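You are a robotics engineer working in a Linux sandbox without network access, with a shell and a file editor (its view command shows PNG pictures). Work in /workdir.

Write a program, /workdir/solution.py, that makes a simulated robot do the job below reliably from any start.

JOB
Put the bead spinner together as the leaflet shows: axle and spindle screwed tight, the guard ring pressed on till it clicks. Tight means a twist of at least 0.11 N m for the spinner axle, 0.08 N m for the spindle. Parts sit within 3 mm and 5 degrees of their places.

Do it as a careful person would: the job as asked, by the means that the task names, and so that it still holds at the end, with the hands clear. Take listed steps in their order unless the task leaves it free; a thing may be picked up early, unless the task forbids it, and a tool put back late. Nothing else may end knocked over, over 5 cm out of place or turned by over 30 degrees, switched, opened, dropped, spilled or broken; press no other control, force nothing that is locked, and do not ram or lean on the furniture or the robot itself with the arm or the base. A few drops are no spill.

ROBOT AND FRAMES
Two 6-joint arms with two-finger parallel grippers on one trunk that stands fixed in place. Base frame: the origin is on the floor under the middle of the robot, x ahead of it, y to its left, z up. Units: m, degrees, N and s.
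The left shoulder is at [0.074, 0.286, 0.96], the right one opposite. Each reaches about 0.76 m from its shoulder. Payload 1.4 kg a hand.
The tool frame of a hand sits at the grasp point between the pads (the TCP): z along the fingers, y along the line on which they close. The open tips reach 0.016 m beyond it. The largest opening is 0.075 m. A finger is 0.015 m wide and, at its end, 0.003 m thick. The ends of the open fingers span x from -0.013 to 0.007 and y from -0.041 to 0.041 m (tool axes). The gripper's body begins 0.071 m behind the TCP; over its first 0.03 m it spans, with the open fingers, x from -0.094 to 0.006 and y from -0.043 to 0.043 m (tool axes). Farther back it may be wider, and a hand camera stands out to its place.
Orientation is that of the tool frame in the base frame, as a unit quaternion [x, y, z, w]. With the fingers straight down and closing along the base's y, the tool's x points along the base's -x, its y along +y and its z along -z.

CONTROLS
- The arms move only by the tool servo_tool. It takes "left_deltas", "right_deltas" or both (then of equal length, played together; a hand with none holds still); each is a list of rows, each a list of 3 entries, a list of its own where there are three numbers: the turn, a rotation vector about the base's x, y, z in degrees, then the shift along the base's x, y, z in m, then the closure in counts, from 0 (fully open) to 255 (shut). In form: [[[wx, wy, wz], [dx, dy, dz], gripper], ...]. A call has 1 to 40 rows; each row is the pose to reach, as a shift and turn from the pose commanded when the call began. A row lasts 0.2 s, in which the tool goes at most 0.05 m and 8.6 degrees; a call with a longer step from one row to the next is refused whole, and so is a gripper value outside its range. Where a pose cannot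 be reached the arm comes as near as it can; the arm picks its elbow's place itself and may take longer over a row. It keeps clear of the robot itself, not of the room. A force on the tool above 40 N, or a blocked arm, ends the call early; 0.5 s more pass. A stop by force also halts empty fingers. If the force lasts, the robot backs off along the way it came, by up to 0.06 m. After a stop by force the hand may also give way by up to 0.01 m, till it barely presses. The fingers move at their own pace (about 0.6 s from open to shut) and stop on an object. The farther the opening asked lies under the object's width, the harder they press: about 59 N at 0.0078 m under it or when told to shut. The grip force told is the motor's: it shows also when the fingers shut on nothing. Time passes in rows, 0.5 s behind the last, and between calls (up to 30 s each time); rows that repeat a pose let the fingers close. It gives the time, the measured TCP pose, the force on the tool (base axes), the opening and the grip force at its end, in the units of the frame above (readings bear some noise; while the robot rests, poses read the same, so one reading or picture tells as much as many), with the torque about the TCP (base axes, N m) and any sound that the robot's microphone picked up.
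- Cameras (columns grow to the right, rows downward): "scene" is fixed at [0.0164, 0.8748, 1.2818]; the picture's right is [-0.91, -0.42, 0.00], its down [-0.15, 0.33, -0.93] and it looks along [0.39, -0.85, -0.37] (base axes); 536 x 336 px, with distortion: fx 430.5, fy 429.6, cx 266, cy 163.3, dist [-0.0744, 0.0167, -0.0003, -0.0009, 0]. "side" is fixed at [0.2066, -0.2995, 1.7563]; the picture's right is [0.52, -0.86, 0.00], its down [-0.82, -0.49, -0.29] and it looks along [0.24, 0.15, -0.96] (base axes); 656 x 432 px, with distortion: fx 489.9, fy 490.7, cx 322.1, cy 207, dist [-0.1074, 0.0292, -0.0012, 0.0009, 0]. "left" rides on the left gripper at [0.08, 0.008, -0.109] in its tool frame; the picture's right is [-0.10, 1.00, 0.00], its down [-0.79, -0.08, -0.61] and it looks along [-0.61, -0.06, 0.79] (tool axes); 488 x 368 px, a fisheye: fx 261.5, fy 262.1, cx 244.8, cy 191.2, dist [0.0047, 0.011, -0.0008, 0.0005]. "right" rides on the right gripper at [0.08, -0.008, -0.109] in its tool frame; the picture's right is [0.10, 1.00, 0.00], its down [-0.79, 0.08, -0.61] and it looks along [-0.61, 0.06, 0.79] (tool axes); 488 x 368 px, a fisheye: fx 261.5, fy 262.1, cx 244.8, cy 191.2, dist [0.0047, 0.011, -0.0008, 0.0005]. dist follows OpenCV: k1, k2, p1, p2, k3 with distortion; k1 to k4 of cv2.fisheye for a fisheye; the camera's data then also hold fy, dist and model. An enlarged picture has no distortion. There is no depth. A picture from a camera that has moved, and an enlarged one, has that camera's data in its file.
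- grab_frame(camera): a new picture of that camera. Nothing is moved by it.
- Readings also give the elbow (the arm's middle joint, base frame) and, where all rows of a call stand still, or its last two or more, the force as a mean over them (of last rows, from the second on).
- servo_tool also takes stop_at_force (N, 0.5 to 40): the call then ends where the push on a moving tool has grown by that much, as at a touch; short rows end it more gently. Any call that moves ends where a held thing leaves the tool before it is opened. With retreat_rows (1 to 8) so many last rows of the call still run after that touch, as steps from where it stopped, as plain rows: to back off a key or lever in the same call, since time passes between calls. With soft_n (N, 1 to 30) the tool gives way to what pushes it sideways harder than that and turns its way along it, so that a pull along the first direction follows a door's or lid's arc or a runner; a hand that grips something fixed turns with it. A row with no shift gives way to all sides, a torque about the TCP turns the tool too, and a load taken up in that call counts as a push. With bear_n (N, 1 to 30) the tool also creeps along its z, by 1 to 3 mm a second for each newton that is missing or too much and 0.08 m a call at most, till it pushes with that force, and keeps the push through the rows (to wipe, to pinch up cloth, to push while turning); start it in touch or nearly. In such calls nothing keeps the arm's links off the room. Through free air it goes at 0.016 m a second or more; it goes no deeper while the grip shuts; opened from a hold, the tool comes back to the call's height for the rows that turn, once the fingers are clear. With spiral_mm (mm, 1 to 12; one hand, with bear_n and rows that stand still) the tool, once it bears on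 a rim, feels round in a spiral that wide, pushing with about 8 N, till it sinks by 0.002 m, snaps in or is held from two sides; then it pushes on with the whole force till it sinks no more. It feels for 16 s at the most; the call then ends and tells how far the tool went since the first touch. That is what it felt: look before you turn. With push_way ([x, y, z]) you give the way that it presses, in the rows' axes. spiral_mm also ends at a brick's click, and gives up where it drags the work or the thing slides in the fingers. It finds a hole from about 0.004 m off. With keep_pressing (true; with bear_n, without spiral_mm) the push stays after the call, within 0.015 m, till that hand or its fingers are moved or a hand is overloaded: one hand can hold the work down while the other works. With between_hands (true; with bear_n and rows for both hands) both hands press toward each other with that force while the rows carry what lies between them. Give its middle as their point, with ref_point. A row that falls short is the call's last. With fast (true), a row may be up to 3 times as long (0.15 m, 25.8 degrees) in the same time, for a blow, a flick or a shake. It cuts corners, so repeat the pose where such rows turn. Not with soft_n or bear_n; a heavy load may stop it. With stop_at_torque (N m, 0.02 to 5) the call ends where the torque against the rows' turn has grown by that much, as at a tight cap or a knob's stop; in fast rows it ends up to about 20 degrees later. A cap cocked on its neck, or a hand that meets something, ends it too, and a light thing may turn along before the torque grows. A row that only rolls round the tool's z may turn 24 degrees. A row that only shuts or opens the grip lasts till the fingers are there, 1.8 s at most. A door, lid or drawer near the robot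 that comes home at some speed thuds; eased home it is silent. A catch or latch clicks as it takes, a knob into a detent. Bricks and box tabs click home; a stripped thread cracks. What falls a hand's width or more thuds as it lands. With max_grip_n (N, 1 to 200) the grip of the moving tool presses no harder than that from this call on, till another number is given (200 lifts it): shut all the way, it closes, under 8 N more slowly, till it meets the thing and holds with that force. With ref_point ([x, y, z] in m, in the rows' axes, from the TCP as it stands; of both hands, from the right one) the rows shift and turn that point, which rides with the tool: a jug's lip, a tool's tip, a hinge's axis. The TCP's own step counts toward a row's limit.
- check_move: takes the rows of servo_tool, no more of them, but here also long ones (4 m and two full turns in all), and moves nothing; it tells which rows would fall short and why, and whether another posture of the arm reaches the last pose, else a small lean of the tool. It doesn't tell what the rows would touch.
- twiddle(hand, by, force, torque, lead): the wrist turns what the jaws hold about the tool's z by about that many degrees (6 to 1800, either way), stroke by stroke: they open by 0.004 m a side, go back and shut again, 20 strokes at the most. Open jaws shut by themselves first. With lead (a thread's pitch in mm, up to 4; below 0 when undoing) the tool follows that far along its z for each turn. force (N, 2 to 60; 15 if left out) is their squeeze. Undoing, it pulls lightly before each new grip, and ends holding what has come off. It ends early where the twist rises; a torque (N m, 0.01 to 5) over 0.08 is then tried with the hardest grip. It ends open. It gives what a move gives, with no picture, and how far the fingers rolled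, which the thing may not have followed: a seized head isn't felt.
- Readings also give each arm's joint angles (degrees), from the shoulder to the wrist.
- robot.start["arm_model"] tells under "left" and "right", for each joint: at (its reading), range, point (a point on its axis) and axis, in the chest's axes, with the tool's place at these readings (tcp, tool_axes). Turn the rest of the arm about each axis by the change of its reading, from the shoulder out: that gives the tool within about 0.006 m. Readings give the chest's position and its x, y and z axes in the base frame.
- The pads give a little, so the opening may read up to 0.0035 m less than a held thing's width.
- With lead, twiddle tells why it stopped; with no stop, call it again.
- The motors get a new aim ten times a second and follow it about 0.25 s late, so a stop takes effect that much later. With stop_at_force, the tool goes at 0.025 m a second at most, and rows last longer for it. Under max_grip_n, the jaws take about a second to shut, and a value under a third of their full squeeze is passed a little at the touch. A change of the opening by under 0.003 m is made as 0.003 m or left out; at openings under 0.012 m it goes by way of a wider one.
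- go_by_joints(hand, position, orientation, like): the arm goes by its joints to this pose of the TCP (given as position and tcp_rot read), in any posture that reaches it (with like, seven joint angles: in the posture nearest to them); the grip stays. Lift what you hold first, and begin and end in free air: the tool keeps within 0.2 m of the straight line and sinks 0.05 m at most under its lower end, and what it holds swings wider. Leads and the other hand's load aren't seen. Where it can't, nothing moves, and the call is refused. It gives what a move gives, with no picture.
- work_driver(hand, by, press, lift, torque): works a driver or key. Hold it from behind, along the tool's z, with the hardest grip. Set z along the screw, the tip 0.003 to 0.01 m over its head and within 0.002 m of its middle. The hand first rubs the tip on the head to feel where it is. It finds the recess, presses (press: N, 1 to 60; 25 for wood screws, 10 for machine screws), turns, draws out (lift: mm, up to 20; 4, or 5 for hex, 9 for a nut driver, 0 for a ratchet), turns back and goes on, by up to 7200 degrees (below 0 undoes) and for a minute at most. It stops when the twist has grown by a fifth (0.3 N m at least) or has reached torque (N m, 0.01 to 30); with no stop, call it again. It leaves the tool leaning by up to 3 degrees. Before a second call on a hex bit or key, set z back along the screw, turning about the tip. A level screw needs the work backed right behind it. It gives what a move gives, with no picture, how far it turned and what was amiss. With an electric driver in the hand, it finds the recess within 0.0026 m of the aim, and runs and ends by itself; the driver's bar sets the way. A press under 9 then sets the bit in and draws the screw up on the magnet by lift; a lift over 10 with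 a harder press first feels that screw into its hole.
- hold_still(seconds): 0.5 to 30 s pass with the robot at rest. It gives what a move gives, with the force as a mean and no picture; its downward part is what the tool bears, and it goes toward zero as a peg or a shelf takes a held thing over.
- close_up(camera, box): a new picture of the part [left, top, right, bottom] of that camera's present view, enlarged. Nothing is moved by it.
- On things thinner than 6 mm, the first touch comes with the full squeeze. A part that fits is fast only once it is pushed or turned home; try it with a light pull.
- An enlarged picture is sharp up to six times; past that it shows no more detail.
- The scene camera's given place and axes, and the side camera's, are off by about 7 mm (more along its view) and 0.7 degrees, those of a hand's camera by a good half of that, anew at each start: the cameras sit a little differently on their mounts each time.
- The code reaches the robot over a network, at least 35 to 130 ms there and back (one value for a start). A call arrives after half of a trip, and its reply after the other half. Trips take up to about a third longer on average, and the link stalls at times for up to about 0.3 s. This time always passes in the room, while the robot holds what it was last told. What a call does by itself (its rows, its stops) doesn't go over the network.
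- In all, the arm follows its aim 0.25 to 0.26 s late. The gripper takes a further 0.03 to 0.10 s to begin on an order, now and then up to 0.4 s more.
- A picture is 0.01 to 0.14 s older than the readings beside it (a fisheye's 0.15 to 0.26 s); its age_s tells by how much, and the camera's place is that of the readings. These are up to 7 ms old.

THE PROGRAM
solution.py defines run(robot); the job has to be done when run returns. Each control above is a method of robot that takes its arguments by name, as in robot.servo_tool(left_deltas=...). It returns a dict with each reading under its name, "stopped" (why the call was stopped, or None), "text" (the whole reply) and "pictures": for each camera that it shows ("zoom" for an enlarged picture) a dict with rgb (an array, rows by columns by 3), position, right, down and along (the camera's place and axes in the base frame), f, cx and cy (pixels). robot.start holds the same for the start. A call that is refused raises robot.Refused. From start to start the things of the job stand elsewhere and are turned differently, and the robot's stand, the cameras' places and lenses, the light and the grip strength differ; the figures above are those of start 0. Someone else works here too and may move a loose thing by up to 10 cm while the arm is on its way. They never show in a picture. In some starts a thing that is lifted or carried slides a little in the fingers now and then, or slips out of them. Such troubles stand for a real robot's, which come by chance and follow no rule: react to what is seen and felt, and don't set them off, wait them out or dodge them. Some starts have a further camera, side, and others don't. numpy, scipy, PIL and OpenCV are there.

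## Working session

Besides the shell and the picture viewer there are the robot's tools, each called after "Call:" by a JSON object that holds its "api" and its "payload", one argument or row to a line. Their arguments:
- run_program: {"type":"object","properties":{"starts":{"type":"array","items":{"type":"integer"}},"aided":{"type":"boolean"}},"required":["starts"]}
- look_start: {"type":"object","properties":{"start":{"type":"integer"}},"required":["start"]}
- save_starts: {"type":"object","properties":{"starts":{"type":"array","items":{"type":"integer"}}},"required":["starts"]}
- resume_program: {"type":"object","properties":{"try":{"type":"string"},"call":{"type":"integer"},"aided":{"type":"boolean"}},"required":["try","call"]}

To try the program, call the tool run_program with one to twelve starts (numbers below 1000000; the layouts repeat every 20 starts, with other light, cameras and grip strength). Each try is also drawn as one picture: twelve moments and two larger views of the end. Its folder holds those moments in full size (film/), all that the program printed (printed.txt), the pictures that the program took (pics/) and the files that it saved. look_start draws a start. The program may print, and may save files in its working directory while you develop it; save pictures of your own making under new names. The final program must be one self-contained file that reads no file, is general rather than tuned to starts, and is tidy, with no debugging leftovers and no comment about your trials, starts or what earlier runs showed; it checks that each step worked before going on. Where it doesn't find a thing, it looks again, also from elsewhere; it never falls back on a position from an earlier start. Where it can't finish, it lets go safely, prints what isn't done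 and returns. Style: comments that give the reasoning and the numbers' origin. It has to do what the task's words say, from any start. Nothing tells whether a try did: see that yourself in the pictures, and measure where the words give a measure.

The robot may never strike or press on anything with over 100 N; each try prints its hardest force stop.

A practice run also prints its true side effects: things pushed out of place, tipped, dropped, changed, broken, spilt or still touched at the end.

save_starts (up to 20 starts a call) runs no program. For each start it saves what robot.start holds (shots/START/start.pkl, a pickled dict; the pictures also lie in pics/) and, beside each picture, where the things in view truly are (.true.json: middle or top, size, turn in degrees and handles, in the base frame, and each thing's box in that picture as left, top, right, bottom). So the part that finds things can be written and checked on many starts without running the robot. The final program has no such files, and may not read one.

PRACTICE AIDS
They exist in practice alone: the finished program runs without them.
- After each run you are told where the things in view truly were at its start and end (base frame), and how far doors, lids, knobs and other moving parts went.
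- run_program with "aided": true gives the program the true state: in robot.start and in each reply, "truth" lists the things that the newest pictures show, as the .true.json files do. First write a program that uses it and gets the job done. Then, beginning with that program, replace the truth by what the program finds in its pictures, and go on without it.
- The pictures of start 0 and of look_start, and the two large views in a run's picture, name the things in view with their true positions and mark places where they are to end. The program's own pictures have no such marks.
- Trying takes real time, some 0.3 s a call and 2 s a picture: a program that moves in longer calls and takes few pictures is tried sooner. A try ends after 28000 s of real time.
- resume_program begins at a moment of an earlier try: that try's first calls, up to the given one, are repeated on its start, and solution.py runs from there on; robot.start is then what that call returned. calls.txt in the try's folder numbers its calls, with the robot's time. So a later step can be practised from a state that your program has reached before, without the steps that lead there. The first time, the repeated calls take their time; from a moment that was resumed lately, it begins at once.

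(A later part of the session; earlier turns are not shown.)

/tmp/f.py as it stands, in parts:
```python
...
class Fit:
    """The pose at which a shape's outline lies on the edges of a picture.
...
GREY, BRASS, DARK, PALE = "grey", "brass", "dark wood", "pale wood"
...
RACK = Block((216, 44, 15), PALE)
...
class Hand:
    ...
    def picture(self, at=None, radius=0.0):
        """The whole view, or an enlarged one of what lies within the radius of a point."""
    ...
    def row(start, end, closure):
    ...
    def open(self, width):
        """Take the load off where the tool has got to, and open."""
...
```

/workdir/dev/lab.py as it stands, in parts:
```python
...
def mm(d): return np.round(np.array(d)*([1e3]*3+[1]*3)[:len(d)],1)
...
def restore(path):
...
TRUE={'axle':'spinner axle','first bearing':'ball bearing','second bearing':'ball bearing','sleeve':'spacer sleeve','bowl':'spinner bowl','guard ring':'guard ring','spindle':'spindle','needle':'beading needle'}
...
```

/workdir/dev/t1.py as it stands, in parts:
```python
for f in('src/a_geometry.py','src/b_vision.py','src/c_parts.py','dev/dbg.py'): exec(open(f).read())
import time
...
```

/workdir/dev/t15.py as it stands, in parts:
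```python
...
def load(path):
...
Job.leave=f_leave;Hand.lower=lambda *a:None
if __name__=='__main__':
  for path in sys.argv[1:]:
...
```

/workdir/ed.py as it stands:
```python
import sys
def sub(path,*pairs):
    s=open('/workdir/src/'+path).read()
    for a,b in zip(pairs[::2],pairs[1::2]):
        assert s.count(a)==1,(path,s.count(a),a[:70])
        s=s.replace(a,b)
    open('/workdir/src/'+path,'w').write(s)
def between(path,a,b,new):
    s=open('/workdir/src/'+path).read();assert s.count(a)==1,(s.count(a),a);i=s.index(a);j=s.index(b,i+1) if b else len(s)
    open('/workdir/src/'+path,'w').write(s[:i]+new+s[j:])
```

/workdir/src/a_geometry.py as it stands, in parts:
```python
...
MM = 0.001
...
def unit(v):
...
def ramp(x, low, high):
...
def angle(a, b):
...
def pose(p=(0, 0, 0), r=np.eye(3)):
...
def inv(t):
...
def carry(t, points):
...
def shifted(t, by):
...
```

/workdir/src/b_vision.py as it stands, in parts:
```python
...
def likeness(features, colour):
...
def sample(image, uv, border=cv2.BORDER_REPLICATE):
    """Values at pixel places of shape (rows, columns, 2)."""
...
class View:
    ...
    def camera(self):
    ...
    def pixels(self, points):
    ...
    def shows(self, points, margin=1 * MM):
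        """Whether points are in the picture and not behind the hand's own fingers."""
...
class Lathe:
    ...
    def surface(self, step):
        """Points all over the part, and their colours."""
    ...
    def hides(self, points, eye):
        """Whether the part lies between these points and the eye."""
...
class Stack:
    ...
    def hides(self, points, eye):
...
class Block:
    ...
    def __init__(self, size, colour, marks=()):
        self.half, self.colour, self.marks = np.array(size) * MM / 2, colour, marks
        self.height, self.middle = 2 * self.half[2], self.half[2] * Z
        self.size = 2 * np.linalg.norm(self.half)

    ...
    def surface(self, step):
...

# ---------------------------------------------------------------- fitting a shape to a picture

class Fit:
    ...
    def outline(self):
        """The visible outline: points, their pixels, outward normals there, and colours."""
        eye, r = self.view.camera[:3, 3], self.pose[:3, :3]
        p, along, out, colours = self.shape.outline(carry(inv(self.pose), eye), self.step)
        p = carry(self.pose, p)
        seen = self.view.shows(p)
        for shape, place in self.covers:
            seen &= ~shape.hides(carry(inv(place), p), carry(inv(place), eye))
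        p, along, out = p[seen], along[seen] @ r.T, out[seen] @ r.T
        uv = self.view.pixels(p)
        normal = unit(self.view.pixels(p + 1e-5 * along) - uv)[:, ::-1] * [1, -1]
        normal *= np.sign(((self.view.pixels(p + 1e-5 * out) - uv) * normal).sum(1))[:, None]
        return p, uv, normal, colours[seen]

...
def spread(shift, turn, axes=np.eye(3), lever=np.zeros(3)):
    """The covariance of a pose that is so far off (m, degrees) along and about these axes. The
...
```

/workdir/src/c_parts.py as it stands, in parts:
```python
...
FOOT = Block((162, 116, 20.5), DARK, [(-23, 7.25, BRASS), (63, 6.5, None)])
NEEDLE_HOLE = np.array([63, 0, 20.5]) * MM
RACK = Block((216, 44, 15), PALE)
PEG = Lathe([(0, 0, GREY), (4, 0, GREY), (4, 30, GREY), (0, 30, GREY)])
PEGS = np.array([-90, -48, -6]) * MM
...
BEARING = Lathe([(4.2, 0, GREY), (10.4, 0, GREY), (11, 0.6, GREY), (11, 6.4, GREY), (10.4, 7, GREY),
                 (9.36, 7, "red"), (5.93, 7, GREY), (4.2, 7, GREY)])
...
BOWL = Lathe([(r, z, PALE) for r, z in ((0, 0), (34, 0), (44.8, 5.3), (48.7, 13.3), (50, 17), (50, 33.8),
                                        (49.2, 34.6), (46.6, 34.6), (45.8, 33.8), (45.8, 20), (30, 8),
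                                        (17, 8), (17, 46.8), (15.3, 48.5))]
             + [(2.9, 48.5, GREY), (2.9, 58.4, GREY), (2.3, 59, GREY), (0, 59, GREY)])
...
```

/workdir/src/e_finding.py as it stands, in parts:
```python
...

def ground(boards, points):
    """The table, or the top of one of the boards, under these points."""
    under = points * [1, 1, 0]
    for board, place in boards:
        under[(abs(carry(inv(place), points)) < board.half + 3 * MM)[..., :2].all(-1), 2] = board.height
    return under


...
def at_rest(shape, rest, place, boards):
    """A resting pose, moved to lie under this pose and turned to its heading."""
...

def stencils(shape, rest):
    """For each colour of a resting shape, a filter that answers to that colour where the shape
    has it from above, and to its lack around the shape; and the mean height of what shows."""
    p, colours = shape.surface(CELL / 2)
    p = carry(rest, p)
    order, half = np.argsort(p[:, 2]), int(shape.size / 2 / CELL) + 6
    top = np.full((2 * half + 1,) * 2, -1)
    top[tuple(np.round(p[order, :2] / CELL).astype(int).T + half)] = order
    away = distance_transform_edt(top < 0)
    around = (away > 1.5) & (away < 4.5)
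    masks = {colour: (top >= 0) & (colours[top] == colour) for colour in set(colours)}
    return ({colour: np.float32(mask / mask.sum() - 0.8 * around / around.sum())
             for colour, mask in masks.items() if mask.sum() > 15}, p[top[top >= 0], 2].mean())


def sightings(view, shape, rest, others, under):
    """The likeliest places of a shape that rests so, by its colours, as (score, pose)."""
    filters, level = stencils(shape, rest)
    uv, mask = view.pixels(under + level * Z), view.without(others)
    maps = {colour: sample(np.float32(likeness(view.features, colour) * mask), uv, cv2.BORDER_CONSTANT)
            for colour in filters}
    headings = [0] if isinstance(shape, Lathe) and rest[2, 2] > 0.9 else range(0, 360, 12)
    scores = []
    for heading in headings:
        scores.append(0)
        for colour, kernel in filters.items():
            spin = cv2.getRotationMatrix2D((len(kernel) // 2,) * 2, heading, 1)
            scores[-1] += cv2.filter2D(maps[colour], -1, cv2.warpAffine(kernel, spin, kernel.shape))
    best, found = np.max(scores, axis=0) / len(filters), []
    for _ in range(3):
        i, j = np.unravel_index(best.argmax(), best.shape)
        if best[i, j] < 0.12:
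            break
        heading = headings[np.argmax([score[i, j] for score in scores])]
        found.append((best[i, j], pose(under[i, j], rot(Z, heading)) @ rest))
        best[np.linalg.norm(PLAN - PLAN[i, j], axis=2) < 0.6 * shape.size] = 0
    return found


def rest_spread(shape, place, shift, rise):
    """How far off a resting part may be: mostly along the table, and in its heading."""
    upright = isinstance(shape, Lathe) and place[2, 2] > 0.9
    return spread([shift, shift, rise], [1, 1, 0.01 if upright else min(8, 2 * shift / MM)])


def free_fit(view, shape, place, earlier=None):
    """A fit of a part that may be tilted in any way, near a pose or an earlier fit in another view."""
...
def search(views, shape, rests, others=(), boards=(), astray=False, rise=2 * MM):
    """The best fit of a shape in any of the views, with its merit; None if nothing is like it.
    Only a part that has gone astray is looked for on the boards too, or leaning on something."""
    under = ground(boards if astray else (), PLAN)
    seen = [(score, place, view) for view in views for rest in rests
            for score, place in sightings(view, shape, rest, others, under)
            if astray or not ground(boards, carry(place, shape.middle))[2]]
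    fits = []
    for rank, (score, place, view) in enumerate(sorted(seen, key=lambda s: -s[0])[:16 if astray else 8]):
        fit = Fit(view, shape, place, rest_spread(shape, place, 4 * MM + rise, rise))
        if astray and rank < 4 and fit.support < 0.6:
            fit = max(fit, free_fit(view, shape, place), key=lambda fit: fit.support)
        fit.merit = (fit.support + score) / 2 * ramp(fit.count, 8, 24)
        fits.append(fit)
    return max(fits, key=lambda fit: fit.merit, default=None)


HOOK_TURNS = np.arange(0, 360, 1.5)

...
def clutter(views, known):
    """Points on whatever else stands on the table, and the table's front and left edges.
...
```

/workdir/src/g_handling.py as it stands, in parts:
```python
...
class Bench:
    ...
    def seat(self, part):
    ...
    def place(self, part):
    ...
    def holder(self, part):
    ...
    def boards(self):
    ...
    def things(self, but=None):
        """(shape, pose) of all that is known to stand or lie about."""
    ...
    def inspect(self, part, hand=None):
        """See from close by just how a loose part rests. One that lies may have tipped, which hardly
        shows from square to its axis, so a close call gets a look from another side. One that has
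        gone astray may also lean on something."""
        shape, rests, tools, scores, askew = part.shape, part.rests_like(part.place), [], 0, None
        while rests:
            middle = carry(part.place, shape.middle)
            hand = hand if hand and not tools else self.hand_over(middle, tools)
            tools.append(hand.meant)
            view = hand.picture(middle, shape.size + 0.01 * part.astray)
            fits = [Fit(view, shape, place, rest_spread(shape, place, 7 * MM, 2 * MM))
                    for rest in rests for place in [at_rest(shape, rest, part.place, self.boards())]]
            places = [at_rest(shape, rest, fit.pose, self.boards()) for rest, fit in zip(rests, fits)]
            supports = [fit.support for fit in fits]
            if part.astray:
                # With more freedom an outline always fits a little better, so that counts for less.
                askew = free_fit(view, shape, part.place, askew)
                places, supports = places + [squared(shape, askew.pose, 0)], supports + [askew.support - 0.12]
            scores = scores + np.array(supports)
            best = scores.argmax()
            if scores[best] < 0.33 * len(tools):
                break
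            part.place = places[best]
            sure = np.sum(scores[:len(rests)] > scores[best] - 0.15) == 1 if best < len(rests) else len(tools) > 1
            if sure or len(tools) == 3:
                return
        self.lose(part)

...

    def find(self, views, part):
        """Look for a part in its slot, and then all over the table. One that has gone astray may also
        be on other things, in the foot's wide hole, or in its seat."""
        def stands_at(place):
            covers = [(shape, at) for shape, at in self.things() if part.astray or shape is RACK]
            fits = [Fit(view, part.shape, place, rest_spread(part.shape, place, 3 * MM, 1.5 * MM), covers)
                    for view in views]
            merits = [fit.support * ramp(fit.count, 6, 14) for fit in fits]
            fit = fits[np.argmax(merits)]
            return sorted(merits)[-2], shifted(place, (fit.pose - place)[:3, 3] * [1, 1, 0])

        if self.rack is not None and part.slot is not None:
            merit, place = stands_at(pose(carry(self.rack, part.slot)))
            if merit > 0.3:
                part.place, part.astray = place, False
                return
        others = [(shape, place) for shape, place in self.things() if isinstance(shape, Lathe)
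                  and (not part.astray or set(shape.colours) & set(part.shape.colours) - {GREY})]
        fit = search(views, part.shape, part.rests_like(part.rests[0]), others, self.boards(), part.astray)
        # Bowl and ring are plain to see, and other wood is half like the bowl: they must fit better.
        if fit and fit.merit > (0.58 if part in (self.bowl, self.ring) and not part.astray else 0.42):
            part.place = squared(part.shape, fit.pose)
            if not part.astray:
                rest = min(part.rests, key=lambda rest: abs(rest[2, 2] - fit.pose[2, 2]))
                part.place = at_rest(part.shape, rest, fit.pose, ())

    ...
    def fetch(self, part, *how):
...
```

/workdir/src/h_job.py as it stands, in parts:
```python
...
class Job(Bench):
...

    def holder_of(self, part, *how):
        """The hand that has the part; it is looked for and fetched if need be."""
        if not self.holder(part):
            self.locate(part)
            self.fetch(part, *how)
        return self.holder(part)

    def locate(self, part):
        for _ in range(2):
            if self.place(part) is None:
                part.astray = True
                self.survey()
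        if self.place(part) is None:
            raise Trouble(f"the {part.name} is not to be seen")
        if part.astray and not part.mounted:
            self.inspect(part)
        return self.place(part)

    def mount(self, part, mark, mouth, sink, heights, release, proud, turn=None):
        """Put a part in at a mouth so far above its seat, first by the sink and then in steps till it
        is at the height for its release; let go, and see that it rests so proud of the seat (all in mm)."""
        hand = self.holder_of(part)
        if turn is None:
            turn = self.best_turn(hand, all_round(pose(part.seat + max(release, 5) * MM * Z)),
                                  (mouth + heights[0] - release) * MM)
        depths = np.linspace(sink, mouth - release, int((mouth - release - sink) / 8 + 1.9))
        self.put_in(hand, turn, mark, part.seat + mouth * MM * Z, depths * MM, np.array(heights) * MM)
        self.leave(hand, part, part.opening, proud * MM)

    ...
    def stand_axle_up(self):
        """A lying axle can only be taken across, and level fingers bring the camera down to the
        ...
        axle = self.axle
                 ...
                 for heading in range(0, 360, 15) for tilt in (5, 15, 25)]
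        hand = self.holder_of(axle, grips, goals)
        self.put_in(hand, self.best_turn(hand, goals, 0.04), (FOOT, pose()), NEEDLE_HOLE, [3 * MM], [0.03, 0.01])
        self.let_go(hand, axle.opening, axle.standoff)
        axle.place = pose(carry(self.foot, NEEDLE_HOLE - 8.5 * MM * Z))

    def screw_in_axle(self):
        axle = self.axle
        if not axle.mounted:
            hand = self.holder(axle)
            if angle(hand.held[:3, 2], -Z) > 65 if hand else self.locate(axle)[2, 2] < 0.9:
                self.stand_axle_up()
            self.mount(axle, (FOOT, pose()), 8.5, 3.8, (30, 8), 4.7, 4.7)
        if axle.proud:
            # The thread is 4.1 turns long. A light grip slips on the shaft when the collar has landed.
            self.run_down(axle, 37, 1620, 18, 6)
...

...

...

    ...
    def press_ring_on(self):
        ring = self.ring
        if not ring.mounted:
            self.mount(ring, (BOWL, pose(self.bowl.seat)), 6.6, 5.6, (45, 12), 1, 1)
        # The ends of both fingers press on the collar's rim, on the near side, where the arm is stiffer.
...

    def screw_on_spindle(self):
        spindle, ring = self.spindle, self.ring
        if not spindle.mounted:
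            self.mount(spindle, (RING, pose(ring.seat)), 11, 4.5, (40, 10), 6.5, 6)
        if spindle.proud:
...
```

View /workdir/v/a.png

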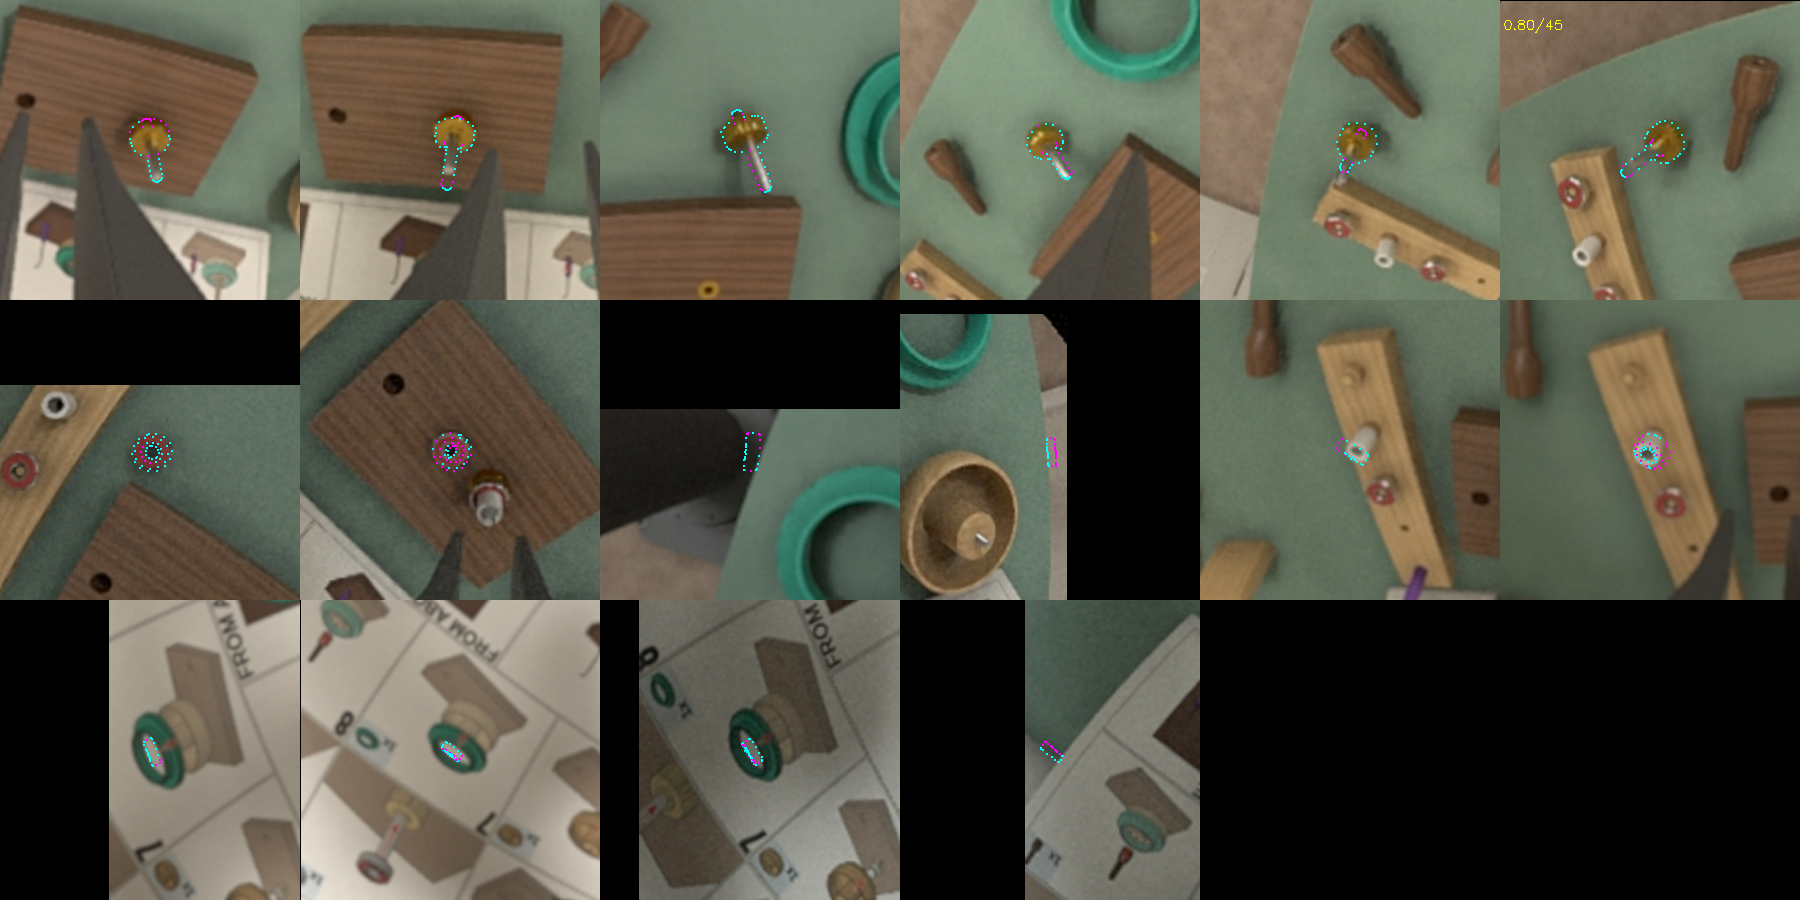

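View /workdir/v/b.png

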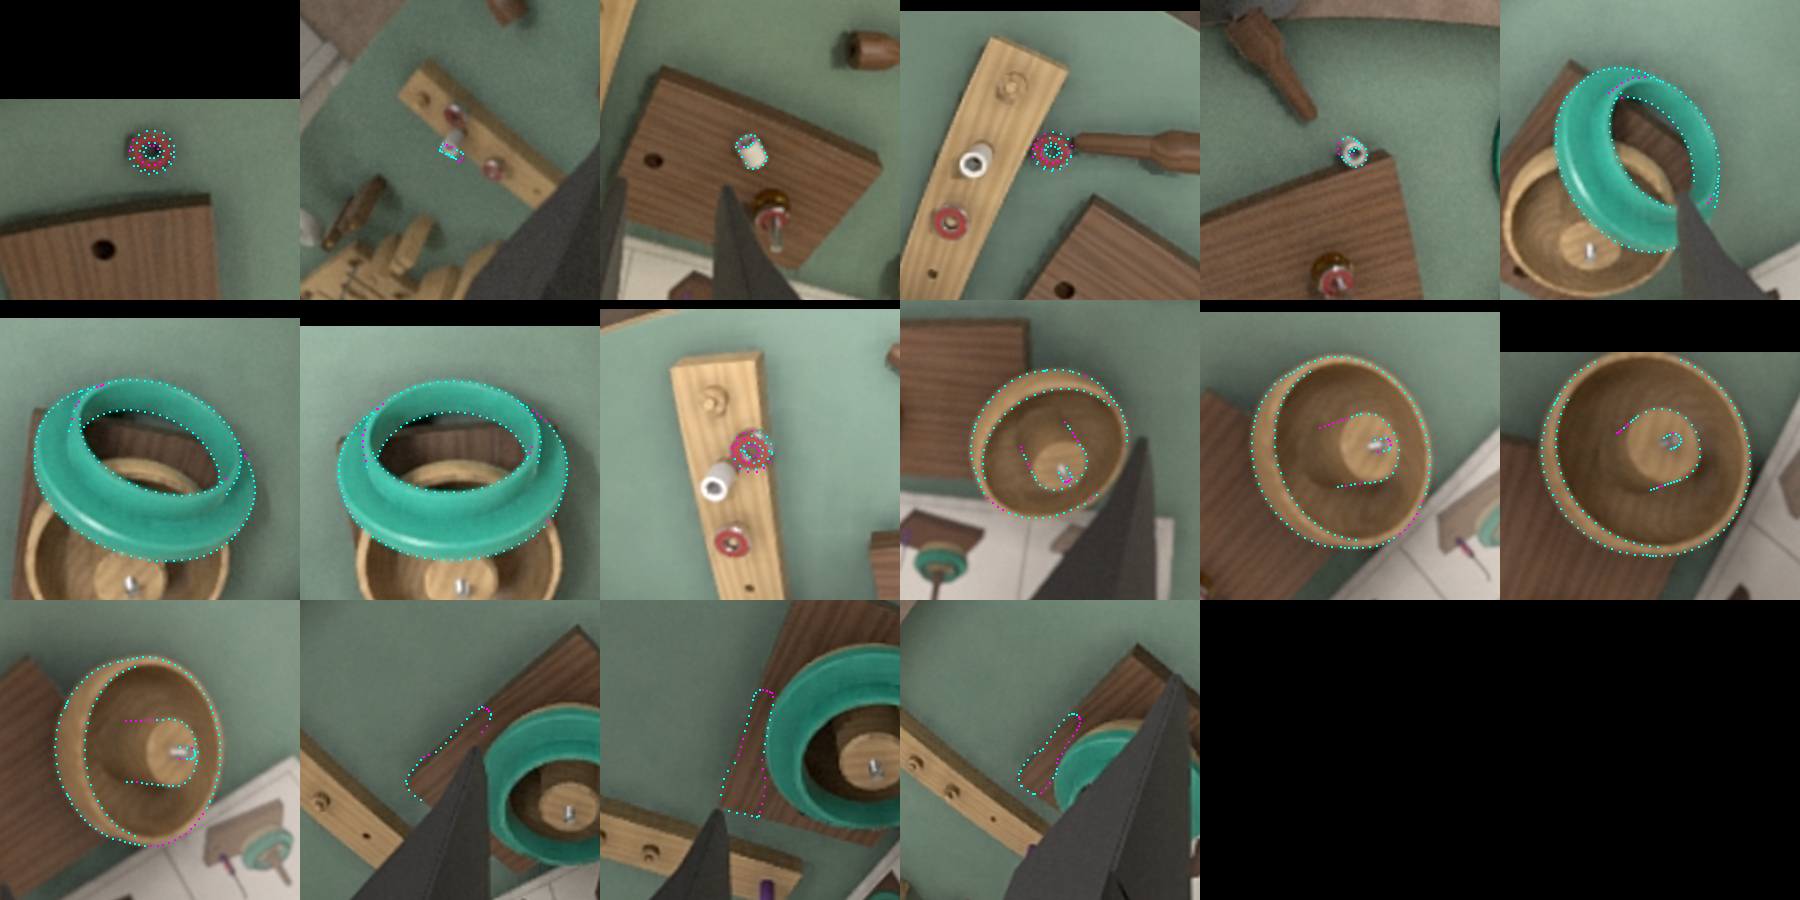

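```bash
cd /workdir; cat > /tmp/e2.py <<'E'
exec(open('/workdir/ed.py').read())
sub('b_vision.py','self.half, self.colour, self.marks = np.array(size) * MM / 2, colour, marks','self.half, self.colour, self.colours, self.marks = np.array(size) * MM / 2, colour, [colour], marks')
sub('e_finding.py','''def stencils(shape, rest):''','''def telling_colours(shape):
    """Polished steel mirrors what is around it, so its grey tells little."""
    return set(shape.colours) - {GREY} or {GREY}


def stencils(shape, rest):''',
'''    masks = {colour: (top >= 0) & (colours[top] == colour) for colour in set(colours)}
''','''    masks = {colour: (top >= 0) & (colours[top] == colour)
             for colour in (telling_colours(shape) if is_round(shape, rest) else set(colours))}
''',
'headings = [0] if isinstance(shape, Lathe) and rest[2, 2] > 0.9 else','headings = [0] if is_round(shape, rest) else',
'''    upright = isinstance(shape, Lathe) and place[2, 2] > 0.9
    return spread([shift, shift, rise], [1, 1, 0.01 if upright else''','''    return spread([shift, shift, rise], [1, 1, 0.01 if is_round(shape, place) else''',
'def ground(','''def is_round(shape, place):
    """Whether a thing looks the same from all sides, as a turned part does that stands upright."""
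    return isinstance(shape, Lathe) and place[2, 2] > 0.9


def ground(''',
'''        if astray and rank < 4 and fit.support < 0.6:
            fit = max(fit, free_fit(view, shape, place), key=lambda fit: fit.support)
        fit.merit = (fit.support + score) / 2 * ramp(fit.count, 8, 24)
''','''        # A small outline that is free to tilt fits almost anywhere.
        if astray and shape.size > 0.08 and rank < 4 and fit.support < 0.6:
            fit = free_fit(view, shape, place)
        # What really is there shows at the same place from elsewhere.
        witnesses = {id(other) for _, there, other in seen
                     if np.linalg.norm(carry(there, shape.middle) - carry(place, shape.middle)) < 0.02}
        fit.merit = (fit.support + score) / 2 * ramp(fit.count, 8, 24) + astray * 0.05 * (len(witnesses) - 2)
''')
sub('g_handling.py','''        others = [(shape, place) for shape, place in self.things() if isinstance(shape, Lathe)
                  and (not part.astray or set(shape.colours) & set(part.shape.colours) - {GREY})]
''','''        others = [(shape, place) for shape, place in self.things()
                  if (telling_colours(part.shape) & set(shape.colours) if part.astray else isinstance(shape, Lathe))]
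''','rest_spread(shape, place, 7 * MM, 2 * MM))\n                    for rest in rests','rest_spread(shape, place, doubt, 2 * MM))\n                    for rest in rests',
'''            view = hand.picture(middle, shape.size + 0.01 * part.astray)
''','''            doubt = 10 * MM if part.astray and len(tools) == 1 else 7 * MM
            view = hand.picture(middle, shape.size + 0.01 * part.astray)
''')
E
python /tmp/e2.py
(OUT=v/a.png python dev/t44.py runs/058_start181/survey{3,4,5,6,7,8}.pkl runs/058_start183/survey{4,5,6,7,8}.pkl runs/058_start184/survey{4,5,6}.pkl runs/058_start186/survey{3,4,5}.pkl runs/058_start190/survey{3,4,5}.pkl > /tmp/o1.txt 2>&1 &  OUT=v/b.png python dev/t44.py $(for s in 180 185 188 189; do echo runs/058_start$s/survey{3,4}.pkl; done) runs/058_start182/survey{3,4,6}.pkl runs/058_start187/survey{4,5,7,8}.pkl runs/058_start191/survey{4,5,6,7,8}.pkl  > /tmp/o2.txt 2>&1; wait); cat /tmp/o1.txt /tmp/o2.txt
```

```text
058_start181/survey3 AXLE 0.81/0.68/44 | axle [503 -14 788] t0 | T[0.505, -0.018, 0.788] t0 9s
058_start181/survey4 AXLE 0.86/0.70/40 | axle [507 -13 788] t0 | T[0.505, -0.018, 0.788] t0 11s
058_start181/survey5 AXLE 0.91/0.77/53 | axle [414   8 750] t90 | T[0.411, 0.001, 0.762] t42 10s
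058_start181/survey6 AXLE 0.84/0.63/49 | axle [408  13 750] t91 | T[0.411, 0.001, 0.762] t42 9s
058_start181/survey7 AXLE 0.87/0.72/47 | axle [ 369 -134  766] t0 | T[0.368, -0.138, 0.767] t0 9s
058_start181/survey8 AXLE 0.90/0.79/38 | axle [ 369 -134  766] t0 | T[0.368, -0.138, 0.767] t0 10s
058_start183/survey4 BEAR 1.05/0.90/52 | first bearing [ 368 -225  743] t0 | T[0.412, -0.28, 0.768] t0 | T[0.367, -0.227, 0.743] t0 1s
058_start183/survey5 BEAR 0.66/0.43/51 | second bearing [ 446 -151  763] t0 | T[0.443, -0.154, 0.764] t0 | T[0.441, -0.12, 0.778] t0 1s
058_start183/survey6 BEAR 0.68/0.30/50 | second bearing [ 443 -153  764] t0 | T[0.443, -0.154, 0.764] t0 | T[0.441, -0.12, 0.778] t0 1s
058_start183/survey7 BEAR 0.60/0.27/49 | second bearing [ 442 -151  763] t0 | T[0.443, -0.154, 0.764] t0 | T[0.441, -0.12, 0.778] t0 1s
058_start183/survey8 BEAR 0.64/0.29/51 | second bearing [ 445 -150  763] t0 | T[0.443, -0.154, 0.764] t0 | T[0.441, -0.12, 0.778] t0 1s
058_start184/survey4 BEAR 0.67/0.32/53 | first bearing [ 521 -136  763] t0 | T[0.512, -0.23, 0.768] t0 | T[0.511, -0.134, 0.764] t0 1s
058_start184/survey5 BEAR 0.61/0.27/52 | first bearing [ 520 -136  763] t0 | T[0.512, -0.23, 0.768] t0 | T[0.511, -0.134, 0.764] t0 1s
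058_start184/survey6 BEAR 0.72/0.26/53 | first bearing [ 519 -139  764] t0 | T[0.512, -0.23, 0.768] t0 | T[0.511, -0.134, 0.764] t0 1s
058_start186/survey3 BEAR 0.66/0.23/52 | first bearing [ 396 -102  764] t0 | T[0.363, -0.273, 0.768] t0 | T[0.39, -0.103, 0.764] t0 1s
058_start186/survey4 BEAR 0.66/0.22/50 | first bearing [399 -98 764] t0 | T[0.363, -0.273, 0.768] t0 | T[0.39, -0.103, 0.764] t0 1s
058_start186/survey5 BEAR 0.68/0.26/50 | first bearing [ 397 -101  764] t0 | T[0.363, -0.273, 0.768] t0 | T[0.39, -0.103, 0.764] t0 1s
058_start190/survey3 BEAR 0.81/0.41/54 | second bearing [ 441 -158  764] t0 | T[0.446, -0.16, 0.764] t0 | T[0.459, -0.068, 0.778] t0 1s
058_start190/survey4 BEAR 0.79/0.42/53 | second bearing [ 442 -158  764] t0 | T[0.446, -0.16, 0.764] t0 | T[0.459, -0.068, 0.778] t0 1s
058_start190/survey5 BEAR 0.74/0.39/54 | second bearing [ 442 -158  764] t0 | T[0.446, -0.16, 0.764] t0 | T[0.459, -0.068, 0.778] t0 1s
058_start180/survey3 BEAR 0.99/0.80/55 | first bearing [ 511 -173  742] t0 | T[0.481, -0.247, 0.768] t0 | T[0.502, -0.177, 0.743] t180 0s
058_start180/survey4 BEAR 0.99/0.78/51 | first bearing [ 513 -174  742] t0 | T[0.481, -0.247, 0.768] t0 | T[0.502, -0.177, 0.743] t180 0s
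058_start185/survey3 BEAR 0.66/0.38/50 | first bearing [ 398 -260  758] t0 | T[0.456, -0.271, 0.768] t0 | T[0.4, -0.261, 0.761] t0 0s
058_start185/survey4 BEAR 0.79/0.46/52 | first bearing [ 399 -262  758] t0 | T[0.456, -0.271, 0.768] t0 | T[0.4, -0.261, 0.761] t0 0s
058_start188/survey3 SLEE 1.09/0.92/24 | sleeve [518  -6 767] t90 | T[0.521, -0.002, 0.768] t90 2s
058_start188/survey4 SLEE 1.15/1.00/24 | sleeve [518  -8 767] t90 | T[0.521, -0.002, 0.768] t90 2s
058_start189/survey3 BEAR 0.92/0.71/51 | first bearing [410 -48 742] t0 | T[0.462, -0.08, 0.768] t0 | T[0.407, -0.045, 0.743] t180 0s
058_start189/survey4 BEAR 0.98/0.76/50 | first bearing [415 -46 742] t0 | T[0.462, -0.08, 0.768] t0 | T[0.407, -0.045, 0.743] t180 1s
058_start182/survey3 first bearing [ 277 -211  768] t0 | T[0.358, -0.206, 0.768] t0 | T[0.274, -0.211, 0.768] t0 0s
058_start182/survey4 SLEE 1.00/0.85/26 | sleeve [296  -4 748] t0 | T[0.288, -0.001, 0.748] t0 2s
058_start182/survey6 RING 0.78/0.91/126 | guard ring [356  33 791] t59 | T[0.345, 0.037, 0.792] t60 2s
058_start187/survey4 BEAR 0.72/0.48/52 | first bearing [382 -39 758] t0 | T[0.437, -0.063, 0.768] t0 | T[0.385, -0.04, 0.761] t0 1s
058_start187/survey5 BEAR 0.85/0.56/52 | first bearing [383 -41 758] t0 | T[0.437, -0.063, 0.768] t0 | T[0.385, -0.04, 0.761] t0 1s
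058_start187/survey7 BOWL 0.87/0.78/89 | bowl [525 197 782] t29 | T[0.525, 0.198, 0.783] t29 3s
058_start187/survey8 BOWL 0.94/0.89/151 | bowl [523 197 784] t31 | T[0.525, 0.198, 0.783] t29 3s
058_start191/survey4 BEAR 0.92/0.77/52 | second bearing [ 357 -139  743] t0 | T[0.35, -0.142, 0.743] t0 | T[0.407, -0.036, 0.778] t0 1s
058_start191/survey5 RING 0.92/0.82/164 | guard ring [304 118 751] t0 | T[0.299, 0.117, 0.752] t0 1s
058_start191/survey6 SPIN 0.69/0.50/42 | spindle [533 -28 754] t95 | T[0.321, -0.132, 0.01] t97 3s
058_start191/survey7 SPIN 0.85/0.78/37 | spindle [537 -25 749] t96 | T[0.321, -0.132, 0.01] t97 3s
058_start191/survey8 SPIN 0.89/0.78/37 | spindle [537 -24 749] t96 | T[0.321, -0.132, 0.01] t97 3s
```

```bash
cd /workdir; sed -i 's/(0.58 if part in (self.bowl, self.ring) and not part.astray else 0.42)/(0.58 if part in (self.bowl, self.ring) else 0.42)/' src/g_handling.py; cat > dev/t45.py <<'E'
exec(open('/workdir/dev/t15.py').read().split('class Stop')[0])
def stands(j,views,part,place):
    fits=[Fit(v,part.shape,place,rest_spread(part.shape,place,3*MM,1.5*MM),j.things(part)) for v in views]
    m=sorted([(f.support*ramp(f.count,6,14),f.surprise) for f in fits])[::-1]
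    return ' '.join('%.2f(s%.0f)'%x for x in m[:3])
for path in sys.argv[1:]:
    d=restore(path);j=load(path)
    done=[p for p in j.parts if p.mounted]
    if not done: continue
    last=done[-1];nxt=j.parts[len(done)]
    print(path[5:-4],'%14s'%last.name,stands(j,d['views'],last,j.seat(last)),'| not %14s'%nxt.name,stands(j,d['views'],nxt,j.seat(nxt)),flush=True)
E
python dev/t45.py runs/058_start183/survey{4,5,6}.pkl runs/058_start184/survey{4,5}.pkl runs/058_start186/survey3.pkl runs/058_start190/survey{3,4}.pkl runs/058_start188/survey{3,4}.pkl runs/058_start182/survey{4,5,6,7}.pkl runs/058_start187/survey{4,6,7,8}.pkl runs/058_start191/survey{3,4,5,6}.pkl
```

```text
058_start183/survey4           axle 0.59(s1) 0.55(s0) 0.54(s0) | not  first bearing 0.03(s1) 0.03(s0) 0.00(s0)
058_start183/survey5         sleeve 1.00(s1) 0.95(s0) 0.94(s0) | not second bearing 0.53(s4) 0.43(s2) 0.43(s2)
058_start183/survey6         sleeve 1.00(s0) 1.00(s0) 1.00(s0) | not second bearing 0.51(s2) 0.42(s3) 0.41(s2)
058_start184/survey4           axle 0.64(s1) 0.63(s1) 0.57(s1) | not  first bearing 0.23(s4) 0.12(s2) 0.12(s2)
058_start184/survey5           axle 0.64(s1) 0.60(s0) 0.58(s0) | not  first bearing 0.21(s1) 0.05(s1) 0.00(s0)
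058_start186/survey3           axle 0.67(s0) 0.61(s0) 0.60(s1) | not  first bearing 0.13(s2) 0.08(s1) 0.06(s3)
058_start190/survey3         sleeve 1.00(s0) 1.00(s0) 0.94(s1) | not second bearing 0.42(s3) 0.40(s2) 0.37(s2)
058_start190/survey4         sleeve 1.00(s1) 1.00(s1) 1.00(s0) | not second bearing 0.41(s2) 0.40(s2) 0.40(s2)
058_start188/survey3  first bearing 0.50(s0) 0.40(s1) 0.38(s0) | not         sleeve 0.19(s2) 0.19(s1) 0.00(s1)
058_start188/survey4  first bearing 0.47(s1) 0.43(s1) 0.41(s1) | not         sleeve 0.39(s1) 0.38(s1) 0.33(s2)
058_start182/survey4  first bearing 0.40(s1) 0.32(s1) 0.26(s1) | not         sleeve 0.25(s3) 0.25(s2) 0.19(s1)
058_start182/survey5  first bearing 0.47(s1) 0.39(s1) 0.38(s1) | not         sleeve 0.37(s2) 0.28(s1) 0.21(s2)
058_start182/survey6           bowl 0.84(s2) 0.75(s1) 0.70(s2) | not     guard ring 0.29(s2) 0.28(s2) 0.18(s1)
058_start182/survey7           bowl 0.81(s2) 0.80(s1) 0.73(s2) | not     guard ring 0.19(s5) 0.17(s1) 0.12(s1)
058_start187/survey4           axle 0.71(s1) 0.66(s1) 0.62(s1) | not  first bearing 0.11(s2) 0.11(s2) 0.00(s3)
058_start187/survey6         sleeve 1.00(s1) 1.00(s1) 1.00(s0) | not second bearing 0.45(s2) 0.44(s2) 0.38(s3)
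058_start187/survey7 second bearing 0.39(s1) 0.38(s1) 0.38(s1) | not           bowl 0.18(s2) 0.13(s3) 0.13(s3)
058_start187/survey8 second bearing 0.38(s1) 0.34(s0) 0.34(s1) | not           bowl 0.29(s3) 0.13(s2) 0.11(s3)
058_start191/survey3         sleeve 1.00(s0) 0.94(s1) 0.94(s0) | not second bearing 0.50(s2) 0.45(s3) 0.44(s3)
058_start191/survey4         sleeve 1.00(s1) 1.00(s0) 1.00(s0) | not second bearing 0.37(s2) 0.37(s1) 0.36(s2)
058_start191/survey5           bowl 0.93(s1) 0.89(s2) 0.86(s2) | not     guard ring 0.04(s1) 0.03(s2) 0.00(s0)
058_start191/survey6     guard ring 0.87(s0) 0.86(s2) 0.83(s1) | not        spindle 0.45(s4) 0.43(s7) 0.32(s4)
```

```bash
cd /workdir; cat > /tmp/e3.py <<'E'
exec(open('/workdir/ed.py').read())
sub('e_finding.py','''HOOK_TURNS =''','''def stands_at(views, shape, place, covers):
    """How sure it is that a part stands about there, by its outline and by its telling colour in the
    second best of the views; and just where it stands."""
    points, colours = shape.surface(max(MM, shape.size / 25))
    colour, found = min(telling_colours(shape)), []
    for view in views:
        fit = Fit(view, shape, place, rest_spread(shape, place, 3 * MM, 1.5 * MM), covers)
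        eye, p = view.camera[:3, 3], carry(fit.pose, points[colours == colour])
        p = p[view.shows(p) & ~hidden(p + MM * unit(eye - p), eye, [(shape, fit.pose), *covers])]
        match = likeness(sample(view.features, view.pixels(p)[None]), colour).mean() if len(p) else 0
        found.append((np.sqrt(fit.support * match) * ramp(fit.count, 6, 14), fit.pose))
    found.sort(key=lambda one: -one[0])
    return found[1][0], shifted(place, (found[0][1] - place)[:3, 3] * [1, 1, 0])


HOOK_TURNS =''')
sub('b_vision.py','''        seen = self.view.shows(p)
        for shape, place in self.covers:
            seen &= ~shape.hides(carry(inv(place), p), carry(inv(place), eye))
''','''        seen = self.view.shows(p) & ~hidden(p, eye, self.covers)
''','''# ---------------------------------------------------------------- fitting a shape''','''def hidden(points, eye, things):
    """Whether any of these things, as (shape, pose), lies between the points and the eye."""
    behind = np.zeros(len(points), bool)
    for shape, place in things:
        behind |= shape.hides(carry(inv(place), points), carry(inv(place), eye))
    return behind


# ---------------------------------------------------------------- fitting a shape''')
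E
python /tmp/e3.py
cat > dev/t45.py <<'E'
exec(open('/workdir/dev/t15.py').read().split('class Stop')[0])
for path in sys.argv[1:]:
    d=restore(path);j=load(path);row=[]
    if j.rack is None: continue
    for p in j.parts:
        if p.slot is not None:
            pl=pose(carry(j.rack,p.slot));there=any(np.linalg.norm(np.array(t['centre'][:2])-pl[:2,3])<.014 and t['foot_top_z'][0]>.7435+.019*(p is not j.needle) for t in d['truth'].get(TRUE[p.name],[]))
            row.append('%s%s %.2f'%('+' if there else '-',p.name[:3],stands_at(d['views'],p.shape,pl,[(RACK,j.rack)])[0]))
    done=[p for p in j.parts if p.mounted]
    for p,s in ([(done[-1],'+'),(j.parts[len(done)],'-')] if done else []):
        row.append('| seat %s%s %.2f'%(s,p.name[:6],stands_at(d['views'],p.shape,j.seat(p),j.things(p))[0]))
    print(path[5:-4],*row,flush=True)
E
(python dev/t45.py runs/058_start183/survey{4,5,6}.pkl runs/058_start184/survey{4,5}.pkl runs/058_start186/survey3.pkl runs/058_start190/survey{3,4}.pkl runs/058_start188/survey{3,4}.pkl runs/058_start182/survey{4,5,6,7}.pkl runs/058_start187/survey{4,6,7,8}.pkl runs/058_start191/survey{3,4,5,6}.pkl >/tmp/o1.txt 2>&1 & python dev/t45.py runs/05[78]*/survey2.pkl > /tmp/o2.txt 2>&1; wait); cat /tmp/o1.txt /tmp/o2.txt
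```

```text
058_start183/survey4 -fir 0.11 +sle 0.85 +sec 0.47 +nee 0.82 | seat +axle 0.67 | seat -first  0.02
058_start183/survey5 -fir 0.09 -sle 0.23 -sec 0.09 +nee 0.82 | seat +sleeve 0.90 | seat -second 0.26
058_start183/survey6 -fir 0.11 -sle 0.21 -sec 0.00 +nee 0.81 | seat +sleeve 0.90 | seat -second 0.26
058_start184/survey4 -fir 0.10 +sle 0.94 +sec 0.45 +nee 0.77 | seat +axle 0.72 | seat -first  0.11
058_start184/survey5 -fir 0.10 +sle 0.95 +sec 0.44 +nee 0.76 | seat +axle 0.69 | seat -first  0.06
058_start186/survey3 -fir 0.10 +sle 0.88 +sec 0.36 +nee 0.75 | seat +axle 0.70 | seat -first  0.10
058_start190/survey3 -fir 0.07 -sle 0.24 -sec 0.09 +nee 0.79 | seat +sleeve 0.90 | seat -second 0.19
058_start190/survey4 -fir 0.11 -sle 0.21 -sec 0.11 +nee 0.81 | seat +sleeve 0.93 | seat -second 0.20
058_start188/survey3 -fir 0.11 -sle 0.21 +sec 0.49 +nee 0.79 | seat +first  0.48 | seat -sleeve 0.15
058_start188/survey4 -fir 0.10 -sle 0.11 +sec 0.52 +nee 0.81 | seat +first  0.43 | seat -sleeve 0.25
058_start182/survey4 -fir 0.11 -sle 0.23 +sec 0.51 +nee 0.80 | seat +first  0.42 | seat -sleeve 0.17
058_start182/survey5 -fir 0.10 -sle 0.21 +sec 0.47 +nee 0.82 | seat +first  0.52 | seat -sleeve 0.15
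058_start182/survey6 -fir 0.10 -sle 0.20 -sec 0.00 +nee 0.78 | seat +bowl 0.78 | seat -guard  0.32
058_start182/survey7 -fir 0.10 -sle 0.11 -sec 0.10 +nee 0.79 | seat +bowl 0.80 | seat -guard  0.20
058_start187/survey4 -fir 0.08 +sle 0.91 +sec 0.47 +nee 0.82 | seat +axle 0.72 | seat -first  0.10
058_start187/survey6 -fir 0.12 -sle 0.19 +sec 0.38 +nee 0.78 | seat +sleeve 0.94 | seat -second 0.21
058_start187/survey7 -fir 0.08 -sle 0.11 -sec 0.11 +nee 0.82 | seat +second 0.44 | seat -bowl 0.31
058_start187/survey8 -fir 0.12 -sle 0.19 -sec 0.10 +nee 0.79 | seat +second 0.43 | seat -bowl 0.30
058_start191/survey3 -fir 0.08 -sle 0.10 +sec 0.44 +nee 0.80 | seat +sleeve 0.84 | seat -second 0.18
058_start191/survey4 -fir 0.12 -sle 0.18 -sec 0.10 +nee 0.83 | seat +sleeve 0.93 | seat -second 0.18
058_start191/survey5 -fir 0.10 -sle 0.12 -sec 0.11 +nee 0.79 | seat +bowl 0.94 | seat -guard  0.05
058_start191/survey6 -fir 0.11 -sle 0.10 -sec 0.10 +nee 0.79 | seat +guard  0.82 | seat -spindl 0.50
057_start164/survey2 +fir 0.47 +sle 0.91 +sec 0.44 +nee 0.78
057_start165/survey2 +fir 0.49 +sle 0.87 +sec 0.46 +nee 0.81
057_start166/survey2 +fir 0.42 +sle 0.90 +sec 0.47 +nee 0.79
057_start168/survey2 +fir 0.50 +sle 0.92 +sec 0.50 +nee 0.82
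057_start169/survey2 +fir 0.41 +sle 0.93 +sec 0.45 +nee 0.82
057_start171/survey2 +fir 0.43 +sle 0.90 +sec 0.46 +nee 0.80
057_start172/survey2 +fir 0.48 +sle 0.89 +sec 0.51 +nee 0.82
057_start173/survey2 +fir 0.45 +sle 0.77 +sec 0.51 +nee 0.81
057_start175/survey2 +fir 0.47 +sle 0.91 +sec 0.52 +nee 0.80
057_start176/survey2 +fir 0.47 +sle 0.95 +sec 0.43 +nee 0.78
057_start178/survey2 +fir 0.49 +sle 0.95 +sec 0.47 +nee 0.81
057_start179/survey2 +fir 0.42 +sle 0.90 +sec 0.48 +nee 0.81
058_start180/survey2 +fir 0.45 +sle 0.90 +sec 0.41 +nee 0.80
058_start181/survey2 +fir 0.49 +sle 0.90 +sec 0.43 +nee 0.79
058_start182/survey2 +fir 0.42 +sle 0.88 +sec 0.40 +nee 0.78
058_start183/survey2 +fir 0.41 +sle 0.88 +sec 0.51 +nee 0.82
058_start184/survey2 +fir 0.39 +sle 0.90 +sec 0.45 +nee 0.79
058_start185/survey2 +fir 0.37 +sle 0.86 +sec 0.47 +nee 0.78
058_start186/survey2 +fir 0.38 +sle 0.90 +sec 0.38 +nee 0.76
058_start187/survey2 +fir 0.44 +sle 0.91 +sec 0.44 +nee 0.80
058_start188/survey2 +fir 0.52 +sle 0.94 +sec 0.51 +nee 0.83
058_start189/survey2 +fir 0.41 +sle 0.89 +sec 0.51 +nee 0.82
058_start190/survey2 +fir 0.42 +sle 0.86 +sec 0.38 +nee 0.80
058_start191/survey2 +fir 0.39 +sle 0.80 +sec 0.42 +nee 0.81
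```

```bash
cd /workdir; cat > /tmp/e4.py <<'E'
exec(open('/workdir/ed.py').read())
between('g_handling.py','    def find(self, views, part):','        others = [(shape, place) for shape, place in self.things()\n','''    def find(self, views, part):
        """Look for a part in its slot, and then all over the table. One that has gone astray may also
        have fallen into its seat or the foot's wide hole, or onto other things."""
        pockets = [(carry(self.rack, part.slot), False)] if self.rack is not None and part.slot is not None else []
        if part.astray and part is self.axle:
            pockets.append((carry(self.foot, AXLE_IN_HOLE), False))
        if part.astray and not part.threaded:
            pockets.append((carry(self.foot, part.seat), True))
        for point, seated in pockets:
            merit, place = stands_at(views, part.shape, pose(point), self.things() if seated else self.boards())
            # Much of a bearing's outline is polished steel, which fits poorly.
            if merit > (0.32 if part.shape is BEARING else 0.55):
                part.place, part.mounted, part.astray = None if seated else place, seated, False
                return
''')
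sub('c_parts.py','''NEEDLE_HOLE = np.array([63, 0, 20.5]) * MM
''','''NEEDLE_HOLE = np.array([63, 0, 20.5]) * MM
AXLE_IN_HOLE = NEEDLE_HOLE - 8.5 * MM * Z          # it then stands on its collar
''')
between('h_job.py','    def holder_of(','    def locate(','')
sub('h_job.py','''        hand = self.holder_of(part)
''','''        hand = self.holder(part)
        if not hand:
            self.locate(part)
            if part.mounted:
                return
            hand = self.fetch(part)
''','hand = self.holder_of(axle, grips, goals)','hand = self.holder(axle) or self.fetch(axle, grips, goals)',
'carry(self.foot, NEEDLE_HOLE - 8.5 * MM * Z)','carry(self.foot, AXLE_IN_HOLE)',
'''        if not ring.mounted:
            self.mount(ring, (BOWL''','''        self.mount(ring, (BOWL''',
'''        if not spindle.mounted:
            self.mount(spindle,''','''        self.mount(spindle,''',
'''        if not axle.mounted:
            hand = self.holder(axle)
            if angle(hand.held[:3, 2], -Z) > 65 if hand else self.locate(axle)[2, 2] < 0.9:
                self.stand_axle_up()
            self.mount(axle, (FOOT, pose()), 8.5, 3.8, (30, 8), 4.7, 4.7)
''','''        hand = self.holder(axle)
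        if angle(hand.held[:3, 2], -Z) > 55 if hand else self.locate(axle)[2, 2] < 0.5:
            self.stand_axle_up()
        self.mount(axle, (FOOT, pose()), 8.5, 3.8, (30, 8), 4.7, 4.7)
''')
E
python /tmp/e4.py
cat > dev/t46.py <<'E'
exec(open('/workdir/dev/t15.py').read().split("if __name__")[0])
for path in sys.argv[1:]:
    d=restore(path);j=load(path);out=[];t0=time.time()
    for p in [p for p in j.parts if p.astray and not p.mounted and not j.holder(p)]:
        p.place=None;j.find(d['views'],p);j.clutter,j.front,j.left=clutter(d['views'],j.things())
        if os.environ.get('TILT'): p.place=at_rest(p.shape,p.rests[2],p.place,j.boards())
        out.append('%s %s t%d'%(p.name,np.int32(mm(carry(p.place,p.shape.middle))),angle(p.place[:3,2],Z)))
        try:
            if p is j.axle and p.place[2,2]<.5: j.stand_axle_up()
            else: j.fetch(p)
        except Trouble as e: out.append(str(e))
    print(path[5:-4],' | '.join(out),round(time.time()-t0),flush=True)
E
(python dev/t46.py runs/058_start181/survey{3,5,7}.pkl runs/058_start183/survey5.pkl runs/058_start184/survey4.pkl runs/058_start186/survey3.pkl runs/058_start190/survey3.pkl > /tmp/o1.txt 2>&1 ; TILT=1 python dev/t46.py runs/058_start181/survey5.pkl >> /tmp/o1.txt 2>&1 ) &  python dev/t46.py $(for s in 180 185 188 189; do echo runs/058_start$s/survey3.pkl; done) runs/058_start182/survey{4,6}.pkl runs/058_start187/survey{4,7}.pkl  > /tmp/o2.txt 2>&1; wait; cat /tmp/o1.txt /tmp/o2.txt
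```

```text
058_start181/survey3 axle [503 -14 788] t0 | take l -39/44 rel44 w7/25 11
058_start181/survey5 axle [414   8 750] t90 | take l 6/20 rel85 w7/25 | put -25/60 tilt25 11
058_start181/survey7 axle [ 369 -134  766] t0 | take l -39/44 rel44 w7/25 11
058_start183/survey5 second bearing [ 446 -151  763] t0 | take r 99/0 rel0 w22/27 | lay [ 330 -160] h0 | take r 99/0 rel0 w22/40 42
058_start184/survey4 first bearing [ 521 -136  763] t0 | take r -69/0 rel0 w22/27 | lay [ 430 -140] h0 | take r 24/15 rel15 w22/40 21
058_start186/survey3 first bearing [ 396 -102  764] t0 | take r 59/0 rel0 w22/27 | lay [ 310 -180] h0 | take r -9/0 rel0 w22/40 56
058_start190/survey3 second bearing [ 441 -158  764] t0 | take r 89/0 rel0 w22/27 | lay [ 370 -200] h0 | take r -50/0 rel0 w22/40 36
058_start181/survey5 axle [414   8 761] t42 | take l 1/13 rel44 w7/25 11
058_start180/survey3 first bearing [ 511 -173  742] t0 | no arm has room at the first bearing 12
058_start185/survey3 first bearing [ 398 -260  758] t0 | no arm has room at the first bearing 32
058_start188/survey3 sleeve [518  -6 767] t90 | no arm has room at the sleeve 28
058_start189/survey3 first bearing [410 -48 742] t0 | no arm has room at the first bearing 28
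058_start182/survey4 sleeve [296  -4 748] t0 | no arm has room at the sleeve 82
058_start182/survey6 guard ring [356  33 791] t59 | take r 37/41 rel45 w3/21 5
058_start187/survey4 first bearing [382 -39 758] t0 | take r 109/0 rel0 w22/27 | lay [410   0] h0 | take l -44/15 rel15 w22/40 24
058_start187/survey7 bowl [525 197 782] t29 | take l 20/31 rel35 w34/52 3
```

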